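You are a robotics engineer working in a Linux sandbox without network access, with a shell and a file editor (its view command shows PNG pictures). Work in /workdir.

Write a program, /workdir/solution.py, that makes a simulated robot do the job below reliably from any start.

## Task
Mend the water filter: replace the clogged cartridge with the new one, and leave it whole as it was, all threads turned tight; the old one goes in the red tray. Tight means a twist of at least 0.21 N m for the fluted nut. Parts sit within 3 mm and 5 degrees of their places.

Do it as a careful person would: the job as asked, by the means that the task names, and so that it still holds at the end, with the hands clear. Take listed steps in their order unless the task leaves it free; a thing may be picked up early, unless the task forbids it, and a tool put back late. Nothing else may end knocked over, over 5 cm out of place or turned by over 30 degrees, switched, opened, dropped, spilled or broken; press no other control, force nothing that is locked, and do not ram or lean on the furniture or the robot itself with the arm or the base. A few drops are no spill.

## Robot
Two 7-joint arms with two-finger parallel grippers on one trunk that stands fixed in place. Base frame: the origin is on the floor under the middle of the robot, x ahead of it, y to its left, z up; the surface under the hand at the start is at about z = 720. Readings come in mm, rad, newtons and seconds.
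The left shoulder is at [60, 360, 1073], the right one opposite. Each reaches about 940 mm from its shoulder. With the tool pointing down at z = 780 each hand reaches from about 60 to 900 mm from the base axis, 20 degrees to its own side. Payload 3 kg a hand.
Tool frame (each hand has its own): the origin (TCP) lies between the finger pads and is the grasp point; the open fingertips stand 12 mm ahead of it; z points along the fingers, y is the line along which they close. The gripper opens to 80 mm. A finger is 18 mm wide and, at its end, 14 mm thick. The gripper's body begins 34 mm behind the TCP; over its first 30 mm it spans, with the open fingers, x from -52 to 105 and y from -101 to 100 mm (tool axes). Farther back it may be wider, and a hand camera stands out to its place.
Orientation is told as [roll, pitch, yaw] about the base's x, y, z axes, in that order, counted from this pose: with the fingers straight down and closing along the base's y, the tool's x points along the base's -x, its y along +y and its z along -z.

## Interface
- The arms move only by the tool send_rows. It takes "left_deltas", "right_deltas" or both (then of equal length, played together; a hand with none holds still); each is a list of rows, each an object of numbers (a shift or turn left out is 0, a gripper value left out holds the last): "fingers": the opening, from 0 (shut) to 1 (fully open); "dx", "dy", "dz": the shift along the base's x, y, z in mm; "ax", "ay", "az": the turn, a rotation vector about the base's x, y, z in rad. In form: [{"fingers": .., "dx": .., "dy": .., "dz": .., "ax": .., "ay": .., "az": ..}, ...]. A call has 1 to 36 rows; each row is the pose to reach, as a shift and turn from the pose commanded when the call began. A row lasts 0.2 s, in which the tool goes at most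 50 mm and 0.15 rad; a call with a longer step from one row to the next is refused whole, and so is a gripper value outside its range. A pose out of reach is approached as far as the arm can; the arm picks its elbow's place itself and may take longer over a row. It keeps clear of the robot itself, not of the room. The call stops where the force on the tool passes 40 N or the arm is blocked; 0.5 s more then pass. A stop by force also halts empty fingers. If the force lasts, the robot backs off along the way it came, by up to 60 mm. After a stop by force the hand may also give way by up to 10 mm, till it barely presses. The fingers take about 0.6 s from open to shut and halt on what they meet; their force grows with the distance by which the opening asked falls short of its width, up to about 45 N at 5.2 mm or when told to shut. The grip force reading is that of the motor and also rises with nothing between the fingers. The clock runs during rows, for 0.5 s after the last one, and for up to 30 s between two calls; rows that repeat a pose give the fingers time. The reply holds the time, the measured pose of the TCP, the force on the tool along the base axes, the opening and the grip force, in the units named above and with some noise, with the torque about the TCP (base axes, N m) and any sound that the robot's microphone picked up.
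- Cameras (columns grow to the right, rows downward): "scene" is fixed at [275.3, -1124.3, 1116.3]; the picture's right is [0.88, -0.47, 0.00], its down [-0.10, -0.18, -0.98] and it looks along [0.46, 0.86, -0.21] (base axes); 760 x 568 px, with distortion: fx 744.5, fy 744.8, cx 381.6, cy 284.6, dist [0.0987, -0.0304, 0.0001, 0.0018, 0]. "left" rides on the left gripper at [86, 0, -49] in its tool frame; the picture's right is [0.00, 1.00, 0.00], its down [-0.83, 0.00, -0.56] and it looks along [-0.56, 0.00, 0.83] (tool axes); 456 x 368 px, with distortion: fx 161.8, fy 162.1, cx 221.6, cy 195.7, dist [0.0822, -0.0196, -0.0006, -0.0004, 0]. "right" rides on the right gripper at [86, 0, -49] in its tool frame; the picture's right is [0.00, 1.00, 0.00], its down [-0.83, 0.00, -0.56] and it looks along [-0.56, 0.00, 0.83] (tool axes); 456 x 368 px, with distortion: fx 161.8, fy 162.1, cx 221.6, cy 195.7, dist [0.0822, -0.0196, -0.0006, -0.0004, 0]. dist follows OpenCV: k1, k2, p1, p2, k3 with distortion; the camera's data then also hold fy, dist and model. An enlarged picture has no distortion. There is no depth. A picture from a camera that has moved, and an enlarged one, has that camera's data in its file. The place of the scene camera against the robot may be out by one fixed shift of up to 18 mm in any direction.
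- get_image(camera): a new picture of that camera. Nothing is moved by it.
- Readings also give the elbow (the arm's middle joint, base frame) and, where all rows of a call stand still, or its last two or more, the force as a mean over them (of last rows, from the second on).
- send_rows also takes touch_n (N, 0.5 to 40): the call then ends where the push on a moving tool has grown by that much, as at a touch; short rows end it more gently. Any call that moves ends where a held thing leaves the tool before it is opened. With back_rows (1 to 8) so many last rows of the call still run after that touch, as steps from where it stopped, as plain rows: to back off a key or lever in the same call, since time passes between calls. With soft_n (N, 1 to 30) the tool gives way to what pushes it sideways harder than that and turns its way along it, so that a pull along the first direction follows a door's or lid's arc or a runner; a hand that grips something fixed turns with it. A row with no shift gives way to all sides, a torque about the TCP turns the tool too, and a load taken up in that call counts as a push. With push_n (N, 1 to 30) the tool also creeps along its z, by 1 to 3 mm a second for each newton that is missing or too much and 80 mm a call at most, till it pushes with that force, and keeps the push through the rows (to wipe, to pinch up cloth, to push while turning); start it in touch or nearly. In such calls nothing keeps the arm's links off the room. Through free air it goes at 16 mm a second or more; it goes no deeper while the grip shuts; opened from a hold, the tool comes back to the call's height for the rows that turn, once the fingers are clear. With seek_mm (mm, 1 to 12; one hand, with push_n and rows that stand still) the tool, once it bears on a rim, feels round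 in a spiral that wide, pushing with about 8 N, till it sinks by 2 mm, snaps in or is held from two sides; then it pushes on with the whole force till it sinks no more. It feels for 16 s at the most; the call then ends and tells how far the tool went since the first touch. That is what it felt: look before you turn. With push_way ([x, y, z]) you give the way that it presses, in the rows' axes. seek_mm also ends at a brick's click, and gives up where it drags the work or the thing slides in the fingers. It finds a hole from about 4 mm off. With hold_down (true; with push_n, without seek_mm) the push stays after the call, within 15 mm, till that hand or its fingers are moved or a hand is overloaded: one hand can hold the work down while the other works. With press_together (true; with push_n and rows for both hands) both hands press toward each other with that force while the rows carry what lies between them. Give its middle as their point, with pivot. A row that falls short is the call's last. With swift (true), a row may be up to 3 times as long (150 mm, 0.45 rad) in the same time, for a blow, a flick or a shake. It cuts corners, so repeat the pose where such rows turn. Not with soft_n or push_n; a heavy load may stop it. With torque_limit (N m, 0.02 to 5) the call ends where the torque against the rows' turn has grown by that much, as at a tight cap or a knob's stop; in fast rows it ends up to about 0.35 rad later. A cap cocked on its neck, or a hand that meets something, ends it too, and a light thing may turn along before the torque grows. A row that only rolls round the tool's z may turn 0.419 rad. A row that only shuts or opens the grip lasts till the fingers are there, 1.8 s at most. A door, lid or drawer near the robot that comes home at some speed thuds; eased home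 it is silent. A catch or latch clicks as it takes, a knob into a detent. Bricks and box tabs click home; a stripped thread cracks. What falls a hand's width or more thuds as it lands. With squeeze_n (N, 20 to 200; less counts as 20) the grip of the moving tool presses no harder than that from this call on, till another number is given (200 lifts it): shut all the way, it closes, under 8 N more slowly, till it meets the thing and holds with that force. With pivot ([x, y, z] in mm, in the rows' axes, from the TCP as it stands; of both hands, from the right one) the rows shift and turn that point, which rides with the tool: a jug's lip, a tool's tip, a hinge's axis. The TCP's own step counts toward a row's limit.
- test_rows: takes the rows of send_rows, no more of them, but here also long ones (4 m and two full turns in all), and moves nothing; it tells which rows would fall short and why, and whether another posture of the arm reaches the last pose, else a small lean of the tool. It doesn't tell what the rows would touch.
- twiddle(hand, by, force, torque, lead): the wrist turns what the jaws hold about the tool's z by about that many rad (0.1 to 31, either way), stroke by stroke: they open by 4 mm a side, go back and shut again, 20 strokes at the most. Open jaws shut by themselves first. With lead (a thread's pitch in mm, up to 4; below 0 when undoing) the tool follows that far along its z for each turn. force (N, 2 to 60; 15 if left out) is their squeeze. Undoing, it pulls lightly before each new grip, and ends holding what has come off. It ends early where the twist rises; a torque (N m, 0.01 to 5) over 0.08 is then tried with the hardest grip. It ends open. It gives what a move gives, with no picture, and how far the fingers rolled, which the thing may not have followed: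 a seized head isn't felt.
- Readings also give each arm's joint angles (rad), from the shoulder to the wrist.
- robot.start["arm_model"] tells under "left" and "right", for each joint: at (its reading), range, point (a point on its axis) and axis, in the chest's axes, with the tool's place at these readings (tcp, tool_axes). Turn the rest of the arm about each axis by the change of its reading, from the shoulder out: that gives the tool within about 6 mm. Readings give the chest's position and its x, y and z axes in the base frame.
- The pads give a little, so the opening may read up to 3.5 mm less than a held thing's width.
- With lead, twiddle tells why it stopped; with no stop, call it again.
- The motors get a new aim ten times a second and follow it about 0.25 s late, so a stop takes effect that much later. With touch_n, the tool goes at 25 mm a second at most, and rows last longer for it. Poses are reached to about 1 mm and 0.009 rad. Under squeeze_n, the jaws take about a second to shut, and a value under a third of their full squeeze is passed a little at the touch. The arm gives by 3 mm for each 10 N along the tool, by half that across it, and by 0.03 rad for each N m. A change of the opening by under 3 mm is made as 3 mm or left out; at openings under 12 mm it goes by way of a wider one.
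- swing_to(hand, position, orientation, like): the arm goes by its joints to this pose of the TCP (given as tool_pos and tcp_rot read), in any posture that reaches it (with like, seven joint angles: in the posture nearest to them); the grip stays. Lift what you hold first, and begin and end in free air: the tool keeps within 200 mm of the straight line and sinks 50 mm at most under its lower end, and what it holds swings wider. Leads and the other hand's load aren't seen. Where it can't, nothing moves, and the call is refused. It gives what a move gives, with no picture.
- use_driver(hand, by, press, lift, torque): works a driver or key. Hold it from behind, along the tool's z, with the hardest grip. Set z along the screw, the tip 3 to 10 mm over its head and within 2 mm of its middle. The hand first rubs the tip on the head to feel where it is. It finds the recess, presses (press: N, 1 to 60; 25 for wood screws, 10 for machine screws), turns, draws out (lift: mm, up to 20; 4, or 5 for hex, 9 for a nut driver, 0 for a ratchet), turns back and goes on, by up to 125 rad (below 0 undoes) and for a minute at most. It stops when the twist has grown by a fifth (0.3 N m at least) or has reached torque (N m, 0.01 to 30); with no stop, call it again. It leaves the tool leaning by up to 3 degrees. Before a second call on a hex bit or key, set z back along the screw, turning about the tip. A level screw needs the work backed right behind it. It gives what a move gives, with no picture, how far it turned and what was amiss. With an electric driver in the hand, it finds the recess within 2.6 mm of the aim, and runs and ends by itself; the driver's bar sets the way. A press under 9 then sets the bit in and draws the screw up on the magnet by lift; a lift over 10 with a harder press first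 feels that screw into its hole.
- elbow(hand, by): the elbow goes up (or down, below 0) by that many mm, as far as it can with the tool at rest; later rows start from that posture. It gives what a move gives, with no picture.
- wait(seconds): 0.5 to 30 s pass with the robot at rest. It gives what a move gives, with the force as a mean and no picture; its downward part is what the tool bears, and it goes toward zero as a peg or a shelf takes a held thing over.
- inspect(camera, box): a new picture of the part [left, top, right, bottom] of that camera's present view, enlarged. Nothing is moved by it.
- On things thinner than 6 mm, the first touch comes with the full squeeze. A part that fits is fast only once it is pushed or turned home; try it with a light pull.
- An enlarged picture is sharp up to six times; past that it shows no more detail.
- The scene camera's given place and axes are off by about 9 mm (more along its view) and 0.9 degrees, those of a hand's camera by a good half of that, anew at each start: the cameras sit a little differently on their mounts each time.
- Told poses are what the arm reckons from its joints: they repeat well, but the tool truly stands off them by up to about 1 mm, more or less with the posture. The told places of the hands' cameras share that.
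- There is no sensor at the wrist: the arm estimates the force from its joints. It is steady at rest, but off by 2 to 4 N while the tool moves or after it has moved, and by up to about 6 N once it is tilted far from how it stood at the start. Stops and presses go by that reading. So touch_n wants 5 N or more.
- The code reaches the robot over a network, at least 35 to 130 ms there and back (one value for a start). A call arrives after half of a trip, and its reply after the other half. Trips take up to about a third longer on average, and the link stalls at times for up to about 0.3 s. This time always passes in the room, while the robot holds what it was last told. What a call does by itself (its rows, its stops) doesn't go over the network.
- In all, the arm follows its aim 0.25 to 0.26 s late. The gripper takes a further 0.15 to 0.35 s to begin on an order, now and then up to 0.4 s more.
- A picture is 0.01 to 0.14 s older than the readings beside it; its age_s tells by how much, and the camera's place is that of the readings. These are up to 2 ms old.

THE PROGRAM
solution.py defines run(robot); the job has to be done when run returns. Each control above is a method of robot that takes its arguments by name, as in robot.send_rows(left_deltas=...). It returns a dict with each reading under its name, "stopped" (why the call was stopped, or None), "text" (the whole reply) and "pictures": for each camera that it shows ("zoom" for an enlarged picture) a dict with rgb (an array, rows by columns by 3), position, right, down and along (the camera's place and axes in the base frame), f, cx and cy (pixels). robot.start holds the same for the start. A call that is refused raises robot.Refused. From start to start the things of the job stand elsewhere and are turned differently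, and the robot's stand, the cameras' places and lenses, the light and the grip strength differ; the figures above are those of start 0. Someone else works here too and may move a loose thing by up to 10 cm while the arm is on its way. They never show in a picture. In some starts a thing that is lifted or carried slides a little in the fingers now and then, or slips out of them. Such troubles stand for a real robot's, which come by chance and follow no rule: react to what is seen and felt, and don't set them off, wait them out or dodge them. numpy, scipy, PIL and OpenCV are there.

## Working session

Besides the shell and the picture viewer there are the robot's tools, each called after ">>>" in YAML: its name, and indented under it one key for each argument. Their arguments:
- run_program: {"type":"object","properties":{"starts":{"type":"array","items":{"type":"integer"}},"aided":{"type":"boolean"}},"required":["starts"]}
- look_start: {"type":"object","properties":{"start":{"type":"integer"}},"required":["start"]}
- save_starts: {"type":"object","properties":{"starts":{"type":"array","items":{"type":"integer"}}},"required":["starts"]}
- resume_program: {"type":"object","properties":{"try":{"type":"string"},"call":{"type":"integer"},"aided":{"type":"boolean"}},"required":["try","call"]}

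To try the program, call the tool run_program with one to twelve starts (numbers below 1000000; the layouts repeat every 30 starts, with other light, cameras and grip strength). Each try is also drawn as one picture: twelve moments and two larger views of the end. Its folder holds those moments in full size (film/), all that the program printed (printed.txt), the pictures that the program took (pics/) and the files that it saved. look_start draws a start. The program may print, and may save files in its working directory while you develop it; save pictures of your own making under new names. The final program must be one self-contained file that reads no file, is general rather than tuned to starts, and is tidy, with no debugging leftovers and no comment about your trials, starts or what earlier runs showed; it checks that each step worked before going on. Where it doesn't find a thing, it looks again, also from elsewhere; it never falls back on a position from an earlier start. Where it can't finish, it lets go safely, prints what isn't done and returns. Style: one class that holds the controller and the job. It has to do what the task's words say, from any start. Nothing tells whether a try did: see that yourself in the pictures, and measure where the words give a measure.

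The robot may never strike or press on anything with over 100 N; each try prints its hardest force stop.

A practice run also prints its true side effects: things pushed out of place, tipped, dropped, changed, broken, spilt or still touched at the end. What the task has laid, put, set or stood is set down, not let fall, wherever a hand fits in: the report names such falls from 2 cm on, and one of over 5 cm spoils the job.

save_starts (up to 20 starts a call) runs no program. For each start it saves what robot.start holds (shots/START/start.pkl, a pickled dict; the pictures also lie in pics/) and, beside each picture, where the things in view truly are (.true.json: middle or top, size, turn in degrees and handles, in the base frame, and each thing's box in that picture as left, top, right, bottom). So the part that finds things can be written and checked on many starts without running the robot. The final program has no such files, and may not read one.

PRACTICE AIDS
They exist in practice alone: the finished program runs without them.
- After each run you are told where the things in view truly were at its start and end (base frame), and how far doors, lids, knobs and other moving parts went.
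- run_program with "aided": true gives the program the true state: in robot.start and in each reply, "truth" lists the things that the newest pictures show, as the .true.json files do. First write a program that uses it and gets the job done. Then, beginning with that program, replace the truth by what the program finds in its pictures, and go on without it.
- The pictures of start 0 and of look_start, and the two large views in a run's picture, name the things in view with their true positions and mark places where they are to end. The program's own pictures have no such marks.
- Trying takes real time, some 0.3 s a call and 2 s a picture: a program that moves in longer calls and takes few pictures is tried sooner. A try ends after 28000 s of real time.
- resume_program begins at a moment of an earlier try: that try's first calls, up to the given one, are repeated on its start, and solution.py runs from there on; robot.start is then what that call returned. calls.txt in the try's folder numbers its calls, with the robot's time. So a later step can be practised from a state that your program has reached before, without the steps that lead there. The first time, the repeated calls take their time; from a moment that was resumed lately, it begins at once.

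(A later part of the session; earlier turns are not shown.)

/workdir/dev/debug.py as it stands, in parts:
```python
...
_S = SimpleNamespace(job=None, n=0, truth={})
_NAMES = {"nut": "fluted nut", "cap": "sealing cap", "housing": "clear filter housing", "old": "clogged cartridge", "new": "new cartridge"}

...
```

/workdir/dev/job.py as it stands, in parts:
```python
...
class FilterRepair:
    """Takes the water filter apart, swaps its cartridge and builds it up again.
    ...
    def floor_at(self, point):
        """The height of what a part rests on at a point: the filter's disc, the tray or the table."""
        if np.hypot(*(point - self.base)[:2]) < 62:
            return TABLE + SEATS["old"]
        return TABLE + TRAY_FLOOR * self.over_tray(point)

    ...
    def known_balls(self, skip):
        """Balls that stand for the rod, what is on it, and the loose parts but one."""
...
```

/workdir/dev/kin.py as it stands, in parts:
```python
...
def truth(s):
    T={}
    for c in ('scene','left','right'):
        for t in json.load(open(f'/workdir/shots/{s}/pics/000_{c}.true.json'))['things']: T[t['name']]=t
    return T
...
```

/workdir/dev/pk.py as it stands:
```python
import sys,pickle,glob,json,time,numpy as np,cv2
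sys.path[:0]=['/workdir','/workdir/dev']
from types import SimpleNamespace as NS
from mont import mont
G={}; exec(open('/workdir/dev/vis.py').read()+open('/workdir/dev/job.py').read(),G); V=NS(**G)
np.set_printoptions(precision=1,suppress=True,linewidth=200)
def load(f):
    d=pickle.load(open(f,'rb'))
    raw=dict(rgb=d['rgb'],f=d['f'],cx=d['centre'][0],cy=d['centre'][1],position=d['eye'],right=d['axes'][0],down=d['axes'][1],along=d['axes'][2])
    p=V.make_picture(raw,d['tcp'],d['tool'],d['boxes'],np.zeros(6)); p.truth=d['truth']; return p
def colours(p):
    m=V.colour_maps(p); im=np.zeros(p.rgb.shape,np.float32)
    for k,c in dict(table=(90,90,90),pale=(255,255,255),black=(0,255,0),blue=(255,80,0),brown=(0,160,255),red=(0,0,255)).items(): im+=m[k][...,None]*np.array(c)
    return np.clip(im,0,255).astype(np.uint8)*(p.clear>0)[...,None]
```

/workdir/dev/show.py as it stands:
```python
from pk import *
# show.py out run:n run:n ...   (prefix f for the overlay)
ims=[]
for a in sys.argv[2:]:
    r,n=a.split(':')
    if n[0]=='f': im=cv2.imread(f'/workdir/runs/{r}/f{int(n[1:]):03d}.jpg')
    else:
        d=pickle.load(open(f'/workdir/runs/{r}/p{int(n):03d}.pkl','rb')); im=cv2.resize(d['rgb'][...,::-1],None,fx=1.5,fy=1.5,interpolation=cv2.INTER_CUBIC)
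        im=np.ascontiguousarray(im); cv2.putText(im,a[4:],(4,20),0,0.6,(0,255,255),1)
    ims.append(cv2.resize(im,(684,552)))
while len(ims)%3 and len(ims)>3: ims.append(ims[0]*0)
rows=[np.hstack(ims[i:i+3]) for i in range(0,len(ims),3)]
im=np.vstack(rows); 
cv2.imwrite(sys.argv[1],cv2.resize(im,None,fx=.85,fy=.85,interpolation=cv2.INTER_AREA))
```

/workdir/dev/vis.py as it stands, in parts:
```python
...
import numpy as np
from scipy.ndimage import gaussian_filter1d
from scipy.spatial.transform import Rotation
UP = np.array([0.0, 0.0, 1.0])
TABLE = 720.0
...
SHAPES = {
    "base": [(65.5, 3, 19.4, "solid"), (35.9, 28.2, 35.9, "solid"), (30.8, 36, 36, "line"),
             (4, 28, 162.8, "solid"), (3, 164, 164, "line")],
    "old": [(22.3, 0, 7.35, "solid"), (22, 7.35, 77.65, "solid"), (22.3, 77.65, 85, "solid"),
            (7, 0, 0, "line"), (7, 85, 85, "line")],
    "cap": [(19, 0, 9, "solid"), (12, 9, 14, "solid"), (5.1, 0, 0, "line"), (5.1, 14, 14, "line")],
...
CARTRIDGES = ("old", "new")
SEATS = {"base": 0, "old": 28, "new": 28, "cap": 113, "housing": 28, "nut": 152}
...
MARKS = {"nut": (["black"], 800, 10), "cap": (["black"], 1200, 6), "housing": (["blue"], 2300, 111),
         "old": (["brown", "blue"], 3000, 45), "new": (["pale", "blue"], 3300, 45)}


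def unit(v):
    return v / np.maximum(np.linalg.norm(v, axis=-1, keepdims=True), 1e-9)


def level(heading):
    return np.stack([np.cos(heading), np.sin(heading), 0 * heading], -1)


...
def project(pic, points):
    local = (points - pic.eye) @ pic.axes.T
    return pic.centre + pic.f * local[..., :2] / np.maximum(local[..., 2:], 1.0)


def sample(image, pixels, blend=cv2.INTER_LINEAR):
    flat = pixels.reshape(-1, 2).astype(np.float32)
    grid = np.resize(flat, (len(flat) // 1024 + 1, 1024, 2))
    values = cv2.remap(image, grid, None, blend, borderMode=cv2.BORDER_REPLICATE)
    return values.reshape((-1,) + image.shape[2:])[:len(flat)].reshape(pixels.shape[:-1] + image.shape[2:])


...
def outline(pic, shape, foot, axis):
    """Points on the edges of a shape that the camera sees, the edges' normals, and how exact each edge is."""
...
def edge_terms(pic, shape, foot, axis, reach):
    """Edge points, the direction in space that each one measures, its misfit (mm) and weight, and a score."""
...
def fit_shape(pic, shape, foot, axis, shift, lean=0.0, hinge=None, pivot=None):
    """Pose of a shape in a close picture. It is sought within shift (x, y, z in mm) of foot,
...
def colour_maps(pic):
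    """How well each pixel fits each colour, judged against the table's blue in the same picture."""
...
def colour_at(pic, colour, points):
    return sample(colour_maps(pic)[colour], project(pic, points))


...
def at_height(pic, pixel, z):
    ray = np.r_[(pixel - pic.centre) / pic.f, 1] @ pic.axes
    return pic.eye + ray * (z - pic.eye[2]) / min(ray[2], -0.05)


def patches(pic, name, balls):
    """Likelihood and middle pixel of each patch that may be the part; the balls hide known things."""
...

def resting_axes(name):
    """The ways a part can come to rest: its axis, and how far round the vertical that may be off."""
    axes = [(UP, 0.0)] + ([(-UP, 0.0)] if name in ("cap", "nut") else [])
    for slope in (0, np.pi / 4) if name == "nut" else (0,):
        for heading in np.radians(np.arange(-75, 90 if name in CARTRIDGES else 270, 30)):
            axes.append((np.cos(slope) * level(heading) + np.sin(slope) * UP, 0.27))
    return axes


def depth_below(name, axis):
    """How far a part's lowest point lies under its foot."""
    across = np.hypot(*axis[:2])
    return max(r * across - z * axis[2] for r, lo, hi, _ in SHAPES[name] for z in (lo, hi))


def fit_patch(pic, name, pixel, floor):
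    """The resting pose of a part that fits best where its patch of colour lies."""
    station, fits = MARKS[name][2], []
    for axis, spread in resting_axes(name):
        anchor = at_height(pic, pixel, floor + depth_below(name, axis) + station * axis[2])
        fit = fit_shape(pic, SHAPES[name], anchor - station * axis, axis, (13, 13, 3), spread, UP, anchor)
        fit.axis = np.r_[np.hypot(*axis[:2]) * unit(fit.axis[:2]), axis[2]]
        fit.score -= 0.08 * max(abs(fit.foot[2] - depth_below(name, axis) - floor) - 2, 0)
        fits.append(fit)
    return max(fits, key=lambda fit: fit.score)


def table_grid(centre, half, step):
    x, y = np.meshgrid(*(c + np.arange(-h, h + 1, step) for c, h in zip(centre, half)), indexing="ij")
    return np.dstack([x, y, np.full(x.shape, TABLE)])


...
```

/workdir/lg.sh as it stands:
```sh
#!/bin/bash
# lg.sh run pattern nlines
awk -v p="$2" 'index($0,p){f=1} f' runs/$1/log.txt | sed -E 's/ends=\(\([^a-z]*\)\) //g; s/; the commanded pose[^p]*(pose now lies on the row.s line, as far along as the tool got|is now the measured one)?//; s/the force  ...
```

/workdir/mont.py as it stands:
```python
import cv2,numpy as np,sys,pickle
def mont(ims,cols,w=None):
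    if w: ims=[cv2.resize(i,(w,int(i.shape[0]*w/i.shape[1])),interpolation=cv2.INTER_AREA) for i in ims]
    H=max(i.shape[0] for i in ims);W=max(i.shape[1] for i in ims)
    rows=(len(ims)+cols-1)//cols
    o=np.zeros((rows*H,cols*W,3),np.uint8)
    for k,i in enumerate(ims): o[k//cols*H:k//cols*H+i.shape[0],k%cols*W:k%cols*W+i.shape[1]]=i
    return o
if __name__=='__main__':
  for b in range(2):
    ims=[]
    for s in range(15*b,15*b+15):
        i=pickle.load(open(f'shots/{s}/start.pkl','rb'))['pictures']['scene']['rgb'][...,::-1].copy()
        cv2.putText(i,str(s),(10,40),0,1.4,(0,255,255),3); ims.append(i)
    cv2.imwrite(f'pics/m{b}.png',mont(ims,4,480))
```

```bash
cd /workdir; ./lg.sh 016_start23 "FORCED DROP" 75 170 | grep -v "lean 9\|lean 8" | head -50; cd dev; python show.py /tmp/a.png 016_start32:181 016_start32:182 016_start35:206 016_start35:207 016_start23:158 016_start30:225
```

```text
[441s #139]    FORCED DROP ('housing', 'off') (2, 0.1) [687.4, -15.8, 1020.9] 0.0
[441s #139] !! set_down a move of the right hand failed (the held thing left the tool)
[441s #139] get_clear ()
[442s #140] take_stock ()
[442s #140] search_rod (housing)
[449s #143]    truth sealing cap [717.0, 69.0, 840.0] 0 -101.0
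[449s #143]    truth clear filter housing [583.0, 10.0, 748.0] 90 169.0
[449s #143]    truth fluted nut [544.0, 25.0, 728.0] 0 -169.0
[449s #143]    truth clogged cartridge [717.0, 70.0, 790.0] 0 -103.0
[449s #143]    fit p143 stack foot [708.6 73.7 744.2] d [-8.6 4.5 -69.8] lean 0.0 score 0.37
[449s #143]    fit p143 stack foot [707.8 73.8 740.9] d [-0.77 0.10 -3.33] lean 0.6 score 0.40
[449s #143] find_base ()
[462s #152] sight_part (left,new,[0.00 0.00])
[466s #155]    fit p155 new foot [739.3 216.5 721.2] d [-0.09 -0.36 -0.12] lean 0.0 score 0.88
[466s #155] sight_part (left,nut,[0.00 0.00])
[469s #158]    fit p158 nut foot [571.7 14.0 719.8] d [-8.7 -3.24 0.06] lean 0.0 score 0.10
[469s #158] !! sight_part the fluted nut is not where it was
[469s #158] bring (housing,table)
[469s #158] search_table (nut)
[477s #163] identify (nut,[544.4 31.3 745.0])
[482s #167]    fit p167 nut foot [545.4 25.1 719.8] d [-0.75 0.61 -0.18] lean 0.0 score 0.77
[482s #167]    fit p167 nut foot [548.0 23.8 737.8] d [0.79 0.11 0.80] lean 180.0 score 0.36
[482s #167]    fit p167 nut foot [544.1 35.5 726.9] d [1.10 3.26 0.49] lean 45.6 score 0.52
[482s #167]    fit p167 nut foot [536.9 31.2 725.1] d [-2.98 0.82 -1.29] lean 42.1 score 0.57
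[482s #167]    fit p167 nut foot [535.4 28.4 725.8] d [-2.65 1.17 -0.59] lean 41.9 score 0.43
[482s #167]    fit p167 nut foot [534.8 25.7 728.2] d [-3.24 2.13 1.72] lean 42.0 score 0.55
[482s #167]    fit p167 nut foot [537.4 19.1 726.2] d [-2.48 -1.33 -0.27] lean 38.3 score 0.52
[482s #167]    fit p167 nut foot [546.5 17.7 726.3] d [3.44 -0.91 -0.13] lean 33.3 score 0.70
[482s #167]    fit p167 nut foot [548.6 17.6 726.8] d [1.90 -0.98 0.35] lean 36.9 score 0.65
[482s #167]    fit p167 nut foot [549.6 17.9 726.7] d [-0.26 -2.55 0.24] lean 37.8 score 0.67
[482s #167]    fit p167 nut foot [554.5 18.7 725.9] d [2.85 -4.9 -0.54] lean 44.7 score 0.63
[482s #167]    fit p167 nut foot [553.7 24.4 726.1] d [1.98 -2.86 -0.38] lean 36.5 score 0.64
[482s #167]    fit p167 nut foot [549.8 32.3 725.8] d [-0.02 1.84 -0.61] lean 34.6 score 0.57
[482s #167]    fit p167 nut foot [544.3 35.5 726.8] d [-2.43 3.22 0.38] lean 45.5 score 0.51
[482s #167] search_table (housing)
[494s #172] identify (housing,[574.8 -29.8 745.0])
[496s #175]    fit p175 housing foot [552.2 -46.0 720.4] d [12.3 8.4 0.42] lean 0.0 score 0.07
[496s #175] plan (housing,table) -> None 
[496s #175] plan_clearing (housing,table)
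[496s #175] plan (housing,table) -> None 
[496s #175] plan (housing,table) -> {name=housing site=table spot=[630.0 -190.0 720.0] angles=[0.00 3.14] merit=577.33 margin=30.00} 
[496s #175] plan (nut,table) -> None 
[496s #175] !! bring no hand can move the housing
[496s #175] get_clear ()
[500s #176] take_stock ()
[500s #176] find_base ()
[517s #186] sight_part (left,housing,[0.00 0.00])
[520s #189] sight_part (left,new,[0.00 0.00])
[524s #192]    fit p192 new foot [739.3 216.9 721.1] d [-0.01 0.40 -0.14] lean 0.0 score 0.88
[524s #192] sight_part (left,nut,[0.00 0.00])
```

View /tmp/a.png

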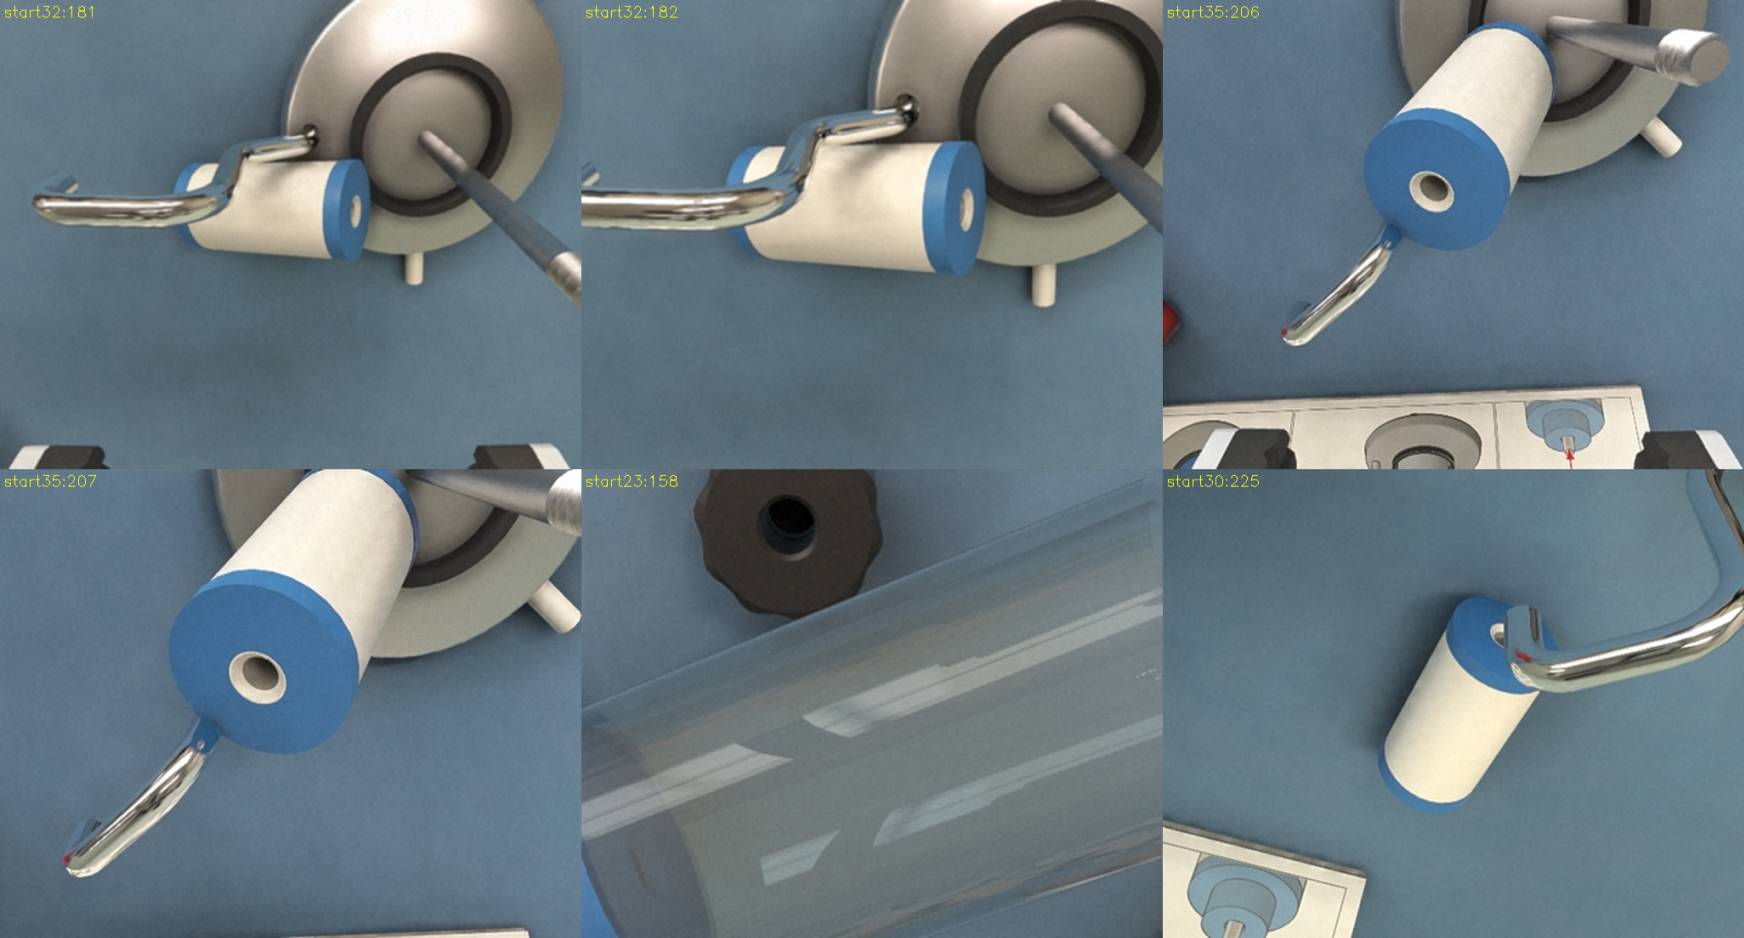

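```bash
cd /workdir/dev; cp job.py job_v3.py; cp vis.py vis_v3.py; grep -n "0\.9\b" job.py vis.py; grep -n "grip_point(\|self.margins(" job.py
```

```text
job.py:135:    if abs(axis[2]) > 0.9:
job.py:461:        lying = abs(part.axis[2]) < 0.9
job.py:569:            flat, heading, ways = abs(axis[2]) > 0.9, np.arctan2(axis[1], axis[0]), []
job.py:570:            for pitch in np.radians(settings.rod if on_rod else settings.table if axis[2] > 0.9 else [0, 15, 28]):
job.py:602:        space -= radius if abs(axis[2]) > 0.9 else max(radius, GRIPS[name].balance)
job.py:620:        if axis[2] > 0.9:
job.py:646:            if grip.axis[2] < -0.9:
job.py:649:            elif grip.axis[2] > 0.9:
job.py:684:        standing = name in self.parts and self.parts[name].axis[2] > 0.9
job.py:733:        on_shoulder = name == "cap" and part.axis[2] > 0.9
job.py:942:        if abs(move.grip.axis[2]) > 0.9:
132:def grip_point(name, axis, pitch):
552:        offset, width = grip_point(name, axis, angles[0])
584:                margin = self.margins(hand, name, part.spot[None], axis, start, on_rod)[0]
611:                tcp = beside(hand, place[None], grip_point("new", UP, angles[0])[0])
623:                there = self.margins(taker, name, self.final_spots(name, site)[0], UP, (pitch, 0), site == "rod").max()
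625:                    best = np.maximum(best, np.minimum(there, self.margins(taker, name, spots, UP, (pitch, 0))))
628:                best = np.maximum(best, self.margins(hand, name, spots, axis, (pitch, 0)))
635:            margins = self.margins(grip.hand, name, spots, grip.axis, end, site == "rod")
730:        offset, width = grip_point(name, part.axis @ turn(bearing(hand, part.spot) * UP), angles[0])
816:        offset, width = grip_point(name, UP, 0.0)
838:        over = beside(hand, spot, grip_point(name, move.grip.axis, move.angles[0])[0]) + 45 * UP
```

```bash
cd /workdir/dev; python - <<'EOF'
import re
v=open('vis.py').read()
old=v[v.index('def resting_axes(name):'):v.index('def depth_below')]
new='''def resting_axes(name, propped):
    """The ways a part can come to rest, free or propped up: its axis, and how far (rad) that may be off."""
    axes = [] if propped else [(UP, 0.0)] + ([(-UP, 0.0)] if name in ("cap", "nut") else [])
    for slope in np.radians(PROPPED_SLOPES.get(name, ()) if propped else (0, 45) if name == "nut" else (0,)):
        for heading in np.radians(np.arange(-75, 90 if name in CARTRIDGES and not propped else 270, 30)):
            axes.append((np.cos(slope) * level(heading) + np.sin(slope) * UP, 0.27))
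    return axes


'''
v=v.replace(old,new)
old=v[v.index('def fit_patch('):v.index('def table_grid')]
new='''def fit_patch(pic, name, pixel, floor_at, propped):
    """The resting pose of a part that fits best where its patch of colour lies."""
    station, slack, fits = MARKS[name][2], 7 if propped else 2, [SimpleNamespace(score=0.0)]
    for axis, spread in resting_axes(name, propped):
        rise = depth_below(name, axis) + station * axis[2]
        floor = floor_at(at_height(pic, pixel, TABLE + rise) - 40 * propped * np.sign(axis[2]) * axis)
        anchor = at_height(pic, pixel, floor + rise)
        fit = fit_shape(pic, SHAPES[name], anchor - station * axis, axis, (13, 13, slack + 1), spread, UP, anchor)
        if not propped:
            fit.axis = np.r_[np.hypot(*axis[:2]) * unit(fit.axis[:2]), axis[2]]
        fit.score -= 0.08 * max(abs(fit.foot[2] - depth_below(name, fit.axis) - floor) - slack, 0)
        fits.append(fit)
    return max(fits, key=lambda fit: fit.score)


'''
v=v.replace(old,new)
v=v.replace('''"old": (["brown", "blue"], 3000, 45), "new": (["pale", "blue"], 3300, 45)}
''','''"old": (["brown", "blue"], 3000, 45), "new": (["pale", "blue"], 3300, 45)}
# The slopes (degrees) at which a long part is sought when it may lean on something.
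PROPPED_SLOPES = {"housing": (-30, -15, 15, 30, 68), "old": (13, 27, 45, 66), "new": (13, 27, 45, 66)}
''')
open('vis.py','w').write(v)
EOF
cat > t8.py <<'EOF'
from pk import *
for run,n,base,wide in (('016_start32',182,(700,248),181),('016_start35',207,(734,177),206)):
    p=load(f'/workdir/runs/{run}/p{n:03d}.pkl'); w=load(f'/workdir/runs/{run}/p{wide:03d}.pkl')
    j=V.FilterRepair.__new__(V.FilterRepair); j.base=np.r_[base,720.]; j.tray=(np.array([0,0,720.]),0.); j.stack=['base']; j.parts={}; j.spout=np.radians(-85 if '32' in run else -40)
    for lk,px in V.patches(w,'new',j.known_balls('new')):
        mid=V.at_height(w,px,762.5); t=time.time()
        f=V.fit_patch(p,'new',V.project(p,mid),j.floor_at,True)
        print(run,round(lk,2),mid,round(f.score,2),f.foot+42.5*f.axis,np.degrees(np.arccos(f.axis[2])),round(time.time()-t,1),p.truth['new cartridge'])
EOF
python t8.py
```

```text
016_start32 0.8 [695.3 129.8 762.5] 0.44 [679.8 139.5 768.2] 23.894955083646966 6.1 ([710.0, 170.0, 758.0], 115, -171.0)
016_start32 0.18 [732.  186.1 762.5] 0.35 [716.6 192.5 770.3] 23.300275009064773 6.3 ([710.0, 170.0, 758.0], 115, -171.0)
016_start35 0.91 [782.5  89.9 762.5] 0.37 [766.7 104.4 771.6] 20.297531226722374 7.0 ([751.0, 135.0, 798.0], 23, 0.0)
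```

```bash
cd /workdir/dev; cp vis_v3.py vis.py; python - <<'EOF'
v=open('vis.py').read()
v=v.replace('''def table_grid(''','''def fit_propped(pic, name, pixel, floor_at):
    """The pose of a long part that may be partly hidden or lean on something: first by colours, then by edges."""
    colours, _, station = MARKS[name]
    shape, guesses = [ring for ring in SHAPES[name] if ring[3] == "solid"], []
    shifts = (table_grid((0, 0), (44, 44), 4) - TABLE * UP).reshape(-1, 3)
    for slope, heading in itertools.product(np.radians(PROPPED_SLOPES[name]), np.radians(np.arange(0, 360, 20))):
        axis = np.cos(slope) * level(heading) + np.sin(slope) * UP
        rise = depth_below(name, axis) + station * axis[2]
        for floor in {TABLE, floor_at(at_height(pic, pixel, TABLE + 28 + rise))}:
            anchor = at_height(pic, pixel, floor + rise)
            edges = outline(pic, shape, anchor - station * axis, axis)[0][::3]
            cloud = anchor + shifts[:, None] + 0.92 * (edges - anchor)
            cover = sum(colour_at(pic, c, cloud).sum(1) * (1 + (c == "blue")) for c in colours) / (len(edges) + 10)
            guesses.append((cover.max(), anchor + shifts[cover.argmax()], axis))
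    fits = [fit_shape(pic, SHAPES[name], anchor - station * axis, axis, (7, 7, 14), 0.2, UP, anchor)
            for _, anchor, axis in sorted(guesses, key=lambda guess: -guess[0])[:30]]
    return max(fits, key=lambda fit: fit.score)


def table_grid(''')
v=v.replace('''"old": (["brown", "blue"], 3000, 45), "new": (["pale", "blue"], 3300, 45)}
''','''"old": (["brown", "blue"], 3000, 45), "new": (["pale", "blue"], 3300, 45)}
# The slopes (degrees) at which a long part is sought when it may lean on something.
PROPPED_SLOPES = {"housing": (-30, -15, 0, 15, 30, 68), "old": (0, 14, 28, 45, 62, 78), "new": (0, 14, 28, 45, 62, 78)}
''')
open('vis.py','w').write(v)
EOF
sed -i "s/V.fit_patch(p,'new',V.project(p,mid),j.floor_at,True)/V.fit_propped(p,'new',V.project(p,mid),j.floor_at)/" t8.py; python t8.py
```

```text
016_start32 0.8 [695.3 129.8 762.5] 0.83 [711.2 170.3 757.9] 65.1245348951512 6.4 ([710.0, 170.0, 758.0], 115, -171.0)
016_start32 0.18 [732.  186.1 762.5] 0.83 [711.2 170.3 757.9] 65.12422919694522 7.2 ([710.0, 170.0, 758.0], 115, -171.0)
016_start35 0.91 [782.5  89.9 762.5] 0.55 [783.8 116.8 774.7] 26.660880639011918 5.4 ([751.0, 135.0, 798.0], 23, 0.0)
```

```bash
cd /workdir/dev; python - <<'EOF'
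v=open('vis.py').read()
old=v[v.index('def fit_propped('):v.index('def table_grid(')]
new='''def fit_propped(pic, name, pixel):
    """The pose of a long part that may be partly hidden or lean on something: first by colours, then by edges."""
    colours, _, station = MARKS[name]
    shape, guesses = [ring for ring in SHAPES[name] if ring[3] == "solid"], []
    shifts = (table_grid((0, 0), (44, 44), 4) - TABLE * UP).reshape(-1, 3)
    for slope, heading, floor in itertools.product(np.radians(PROPPED_SLOPES[name]), np.radians(np.arange(0, 360, 20)),
                                                   (TABLE, TABLE + SEATS["old"])):
        axis = np.cos(slope) * level(heading) + np.sin(slope) * UP
        anchor = at_height(pic, pixel, floor + depth_below(name, axis) + station * axis[2])
        edges = outline(pic, shape, anchor - station * axis, axis)[0][::3]
        cloud = anchor + shifts[:, None] + 0.92 * (edges - anchor)
        cover = sum(colour_at(pic, c, cloud).sum(1) * (1 + (c == "blue")) for c in colours) / (len(edges) + 10)
        guesses.append((cover.max(), anchor + shifts[cover.argmax()], axis))
    fits = [fit_shape(pic, SHAPES[name], anchor - station * axis, axis, (7, 7, 14), 0.2, UP, anchor)
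            for _, anchor, axis in sorted(guesses, key=lambda guess: -guess[0])[:40]]
    return max(fits, key=lambda fit: fit.score)


'''
open('vis.py','w').write(v.replace(old,new))
EOF
sed -i "s/,j.floor_at)/)/" t8.py; python t8.py
```

```text
016_start32 0.8 [695.3 129.8 762.5] 0.83 [711.2 170.3 757.9] 65.1245348951512 8.2 ([710.0, 170.0, 758.0], 115, -171.0)
016_start32 0.18 [732.  186.1 762.5] 0.83 [711.2 170.3 757.9] 65.12422919694522 8.0 ([710.0, 170.0, 758.0], 115, -171.0)
016_start35 0.91 [782.5  89.9 762.5] 0.61 [760.9 113.  797.3] 12.376888964605838 7.5 ([751.0, 135.0, 798.0], 23, 0.0)
```

```bash
cd /workdir/dev; cat >> pk.py <<'EOF'
def overlay(p,shape,foot,axis):
    im=cv2.resize(p.rgb[...,::-1],None,fx=1.5,fy=1.5,interpolation=cv2.INTER_CUBIC)
    P,S,o,c,sc=V.edge_terms(p,shape,foot,axis,0.6)
    for u,oo,cc in zip(V.project(p,P),o,c): cv2.circle(im,tuple(int(x) for x in (u+.5)*1.5),1,(0,255,0) if cc>.015 and abs(oo)<.4 else (0,0,255),-1)
    cv2.putText(im,f"{sc:.2f}",(4,30),0,0.7,(0,255,255),2)
    return im
EOF
cat > t9.py <<'EOF'
from pk import *
ims=[]
for n in (206,207):
    p=load(f'/workdir/runs/016_start35/p{n}.pkl')
    f=V.fit_propped(p,'new',V.project(p,np.array([782.5,89.9,762.5])))
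    print(f.foot+42.5*f.axis,f.axis*100,f.score,p.eye)
    ims.append(overlay(p,V.SHAPES['new'],f.foot,f.axis))
cv2.imwrite('/tmp/a.png',np.hstack(ims))
EOF
python t9.py; grep "truth new" ../runs/016_start35/log.txt
```

```text
[761.  112.9 797.2] [-13.8  16.3  97.7] 0.5936015072092414 [712.9 139.  968.7]
[760.9 113.  797.3] [-14.   16.2  97.7] 0.6163198684972494 [712.8 139.  968.7]
[0s #1]    truth new cartridge [927.0, 265.0, 762.0] 0 29.0
[485s #175]    truth new cartridge [751.0, 135.0, 798.0] 23 0.0
```

View /tmp/a.png

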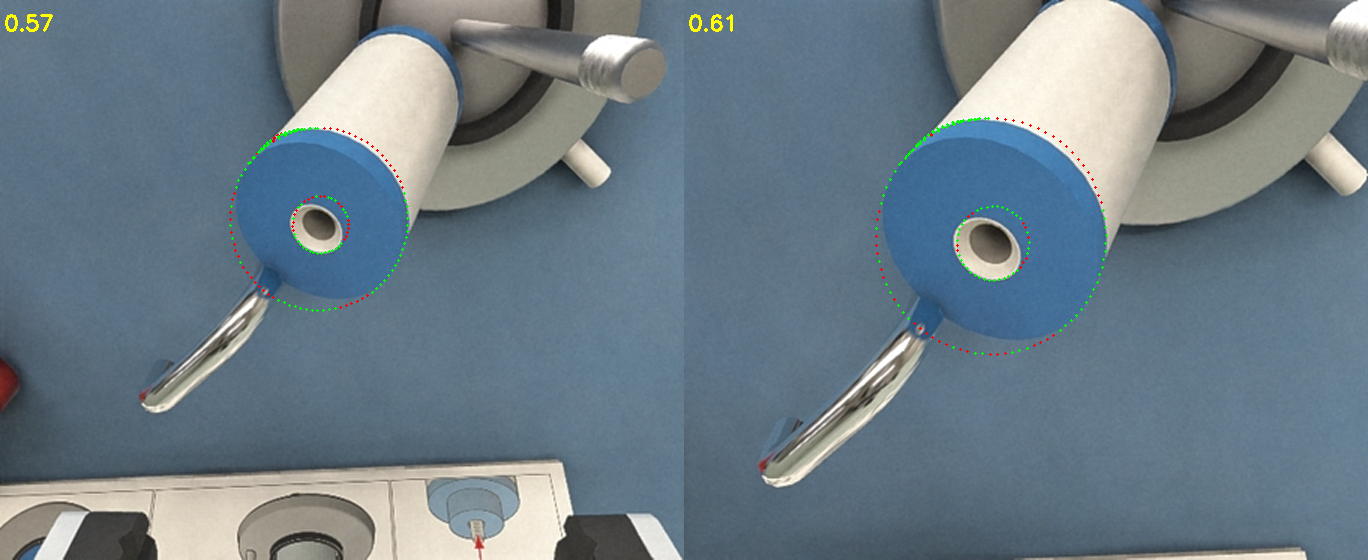

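```bash
cd /workdir/dev; sed -i 's|for c in colours) / (len(edges) + 10)|for c in colours) / (len(edges) + 100)|' vis.py; python t8.py
```

```text
016_start32 0.8 [695.3 129.8 762.5] 0.83 [711.2 170.3 757.9] 65.1245348951512 8.6 ([710.0, 170.0, 758.0], 115, -171.0)
016_start32 0.18 [732.  186.1 762.5] 0.83 [711.2 170.3 757.9] 65.12422919694522 9.3 ([710.0, 170.0, 758.0], 115, -171.0)
016_start35 0.91 [782.5  89.9 762.5] 0.61 [760.9 113.  797.3] 12.376888964605838 7.9 ([751.0, 135.0, 798.0], 23, 0.0)
```

```bash
cd /workdir/dev; cat > t9.py <<'EOF'
from pk import *
ims=[]
for n in (206,207):
    p=load(f'/workdir/runs/016_start35/p{n}.pkl')
    a=np.sin(.4)*V.level(np.radians(-63))+np.cos(.4)*V.UP; c=np.array([751,135,798.])
    print(V.project(p,c),V.project(p,np.array([782.5,89.9,762.5])), V.at_height(p,V.project(p,np.array([782.5,89.9,762.5])),798))
    f=V.fit_shape(p,V.SHAPES['new'],c-42.5*a,a,(7,7,14),.2,V.UP,c)
    print(f.foot+42.5*f.axis,f.axis*100,f.score,p.eye)
    ims.append(overlay(p,V.SHAPES['new'],f.foot,f.axis))
    _f=V.fit_shape; log=[]
    def g(pic,sh,foot,axis,*a):
        r=_f(pic,sh,foot,axis,*a); log.append((foot+45*axis,np.degrees(np.arcsin(axis[2])),np.degrees(np.arctan2(axis[1],axis[0])),round(r.score,2))); return r
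    G['fit_shape']=g
    V.fit_propped(p,'new',V.project(p,np.array([782.5,89.9,762.5]))); G['fit_shape']=_f
for l in log: print(l[0],round(l[1]),round(l[2]),l[3])
cv2.imwrite('/tmp/a.png',np.hstack([ims[1],cv2.resize(colours(p),None,fx=1.5,fy=1.5)]))
EOF
python t9.py
```

```text
[244.6 100.8] [186.1 163.1] [770.5  98.3 798. ]
[750.9 134.1 798.9] [ 12.1 -37.4  91.9] 0.8977471237462726 [712.9 139.  968.7]
[245.8  99.3] [170.1 179.9] [770.5  98.3 798. ]
[750.9 134.1 798.9] [ 11.9 -37.4  92. ] 0.9130192901881486 [712.8 139.  968.7]
[775.9 115.7 770.2] 62 -160 0.34
[772.4 115.3 768.7] 78 -160 0.29
[772.4 111.3 768.7] 78 100 0.27
[779.9 115.7 770.2] 62 180 0.57
[768.4 115.3 768.7] 78 180 0.42
[772.4 111.3 768.7] 78 80 0.24
[768.4 111.3 768.7] 78 120 0.52
[775.9 107.7 770.2] 62 120 0.23
[772.4 111.3 768.7] 78 -140 0.26
[768.4 115.3 768.7] 78 160 0.41
[768.4 111.3 768.7] 78 140 0.25
[776.4 111.3 768.7] 78 -120 0.17
[772.8 119.1 767.6] 45 140 0.17
[770.4 118.4 798.2] 62 180 0.52
[772.4 107.3 768.7] 78 60 0.23
[768.8 119.1 767.6] 45 120 0.27
[771.9 111.7 770.2] 62 100 0.23
[779.9 111.7 770.2] 62 160 0.55
[763.  114.  796.7] 78 120 0.62
[776.4 107.3 768.7] 78 40 0.17
[767.  118.  796.7] 78 180 0.42
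[779.9 111.7 770.2] 62 -140 0.27
[768.8 111.1 767.6] 45 160 0.13
[772.8 119.1 767.6] 45 100 0.15
[766.4 114.4 798.2] 62 -160 0.48
[772.8 115.1 767.6] 45 180 0.17
[776.4 111.3 768.7] 78 -100 0.1
[763.  114.  796.7] 78 140 0.6
[767.  114.  796.7] 78 -160 0.47
[759.3 121.8 795.6] 45 140 0.21
[771.1 121.5 760.8] 28 140 0.21
[763.  114.  796.7] 78 160 0.38
[767.  114.  796.7] 78 80 0.34
[771.  114.  796.7] 78 -140 0.23
[767.  110.  796.7] 78 100 0.34
[759.3 121.8 795.6] 45 160 0.38
[780.4 107.3 768.7] 78 0 0.18
[775.9 111.7 770.2] 62 80 0.24
[780.4 107.3 768.7] 78 20 0.19
[776.8 119.1 767.6] 45 80 0.18
```

View /tmp/a.png

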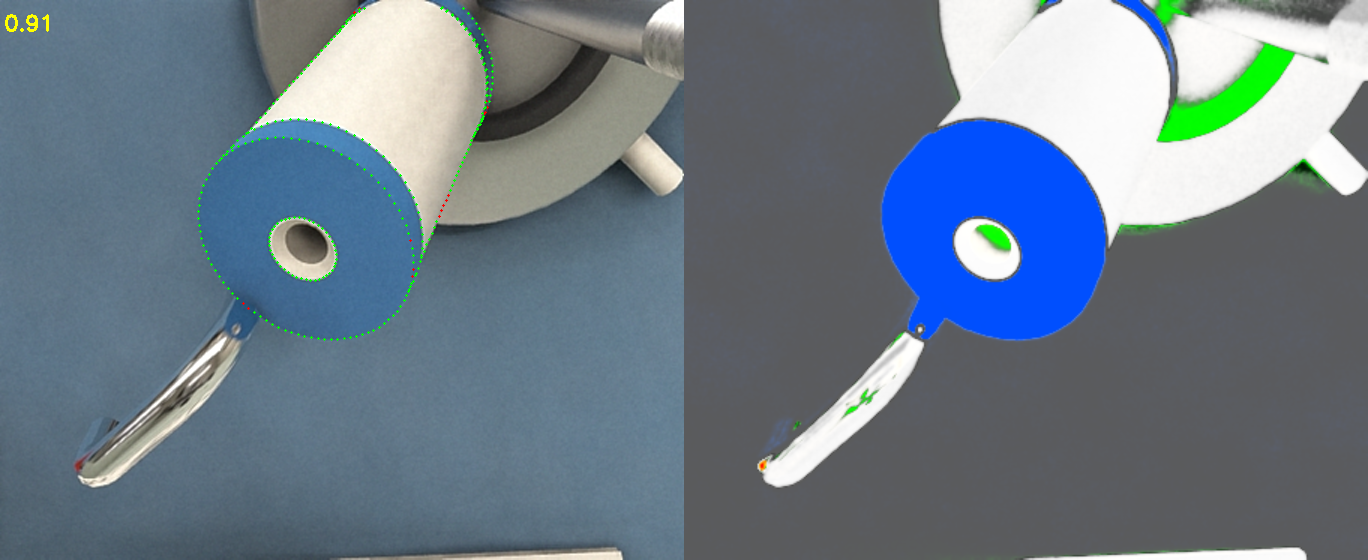

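```bash
cd /workdir/dev; python - <<'EOF'
v=open('vis.py').read()
old=v[v.index('def fit_propped('):v.index('def table_grid(')]
new='''def fit_propped(pic, name, pixel):
    """The pose of a long part that may be partly hidden or lean on something, sought by the rims of its blue ends."""
    station, shape, guesses = MARKS[name][2], [ring for ring in SHAPES[name] if ring[3] != "clear"], []
    rims = gaussian_gradient_magnitude(colour_maps(pic)["blue"], 2 * pic.f / (pic.eye[2] - TABLE))
    shifts = (table_grid((0, 0), (44, 44), 4) - TABLE * UP).reshape(-1, 3)
    for slope, heading, floor in itertools.product(np.radians(PROPPED_SLOPES[name]), np.radians(np.arange(0, 360, 20)),
                                                   (TABLE, TABLE + SEATS["old"])):
        axis = np.cos(slope) * level(heading) + np.sin(slope) * UP
        anchor = at_height(pic, pixel, floor + depth_below(name, axis) + station * axis[2])
        edges = outline(pic, shape, anchor - station * axis, axis)[0][::3]
        if len(edges):
            cover = sample(rims, project(pic, edges + shifts[:, None])).sum(1) / (len(edges) + 100)
            guesses.append((cover.max(), anchor + shifts[cover.argmax()], axis))
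    fits = [fit_shape(pic, SHAPES[name], anchor - station * axis, axis, (7, 7, 14), 0.2, UP, anchor)
            for _, anchor, axis in sorted(guesses, key=lambda guess: -guess[0])[:30]]
    return max(fits, key=lambda fit: fit.score, default=SimpleNamespace(score=0.0))


'''
v=v.replace(old,new).replace("import gaussian_filter1d","import gaussian_filter1d, gaussian_gradient_magnitude")
open('vis.py','w').write(v)
EOF
python t8.py; python t9.py | tail -30 | head -12
```

```text
016_start32 0.8 [695.3 129.8 762.5] 0.83 [711.2 170.3 757.9] 65.1245348951512 7.2 ([710.0, 170.0, 758.0], 115, -171.0)
016_start32 0.18 [732.  186.1 762.5] 0.83 [711.2 170.3 757.9] 65.12422919694522 7.1 ([710.0, 170.0, 758.0], 115, -171.0)
016_start35 0.91 [782.5  89.9 762.5] 0.71 [749.2 135.  800.3] 24.88969696830764 6.1 ([751.0, 135.0, 798.0], 23, 0.0)
[763.  122.  796.7] 78 -160 0.35
[763.  118.  796.7] 78 180 0.38
[763.  118.  796.7] 78 160 0.39
[774.4 118.4 798.2] 62 180 0.56
[759.  114.  796.7] 78 120 0.62
[787.9 119.7 770.2] 62 160 0.55
[764.4 107.3 768.7] 78 120 0.53
[764.4 107.3 768.7] 78 140 0.53
[763.  114.  796.7] 78 140 0.6
[783.9 119.7 770.2] 62 180 0.53
[755.  126.  796.7] 78 -80 0.45
[776.4 119.3 768.7] 78 180 0.4
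```

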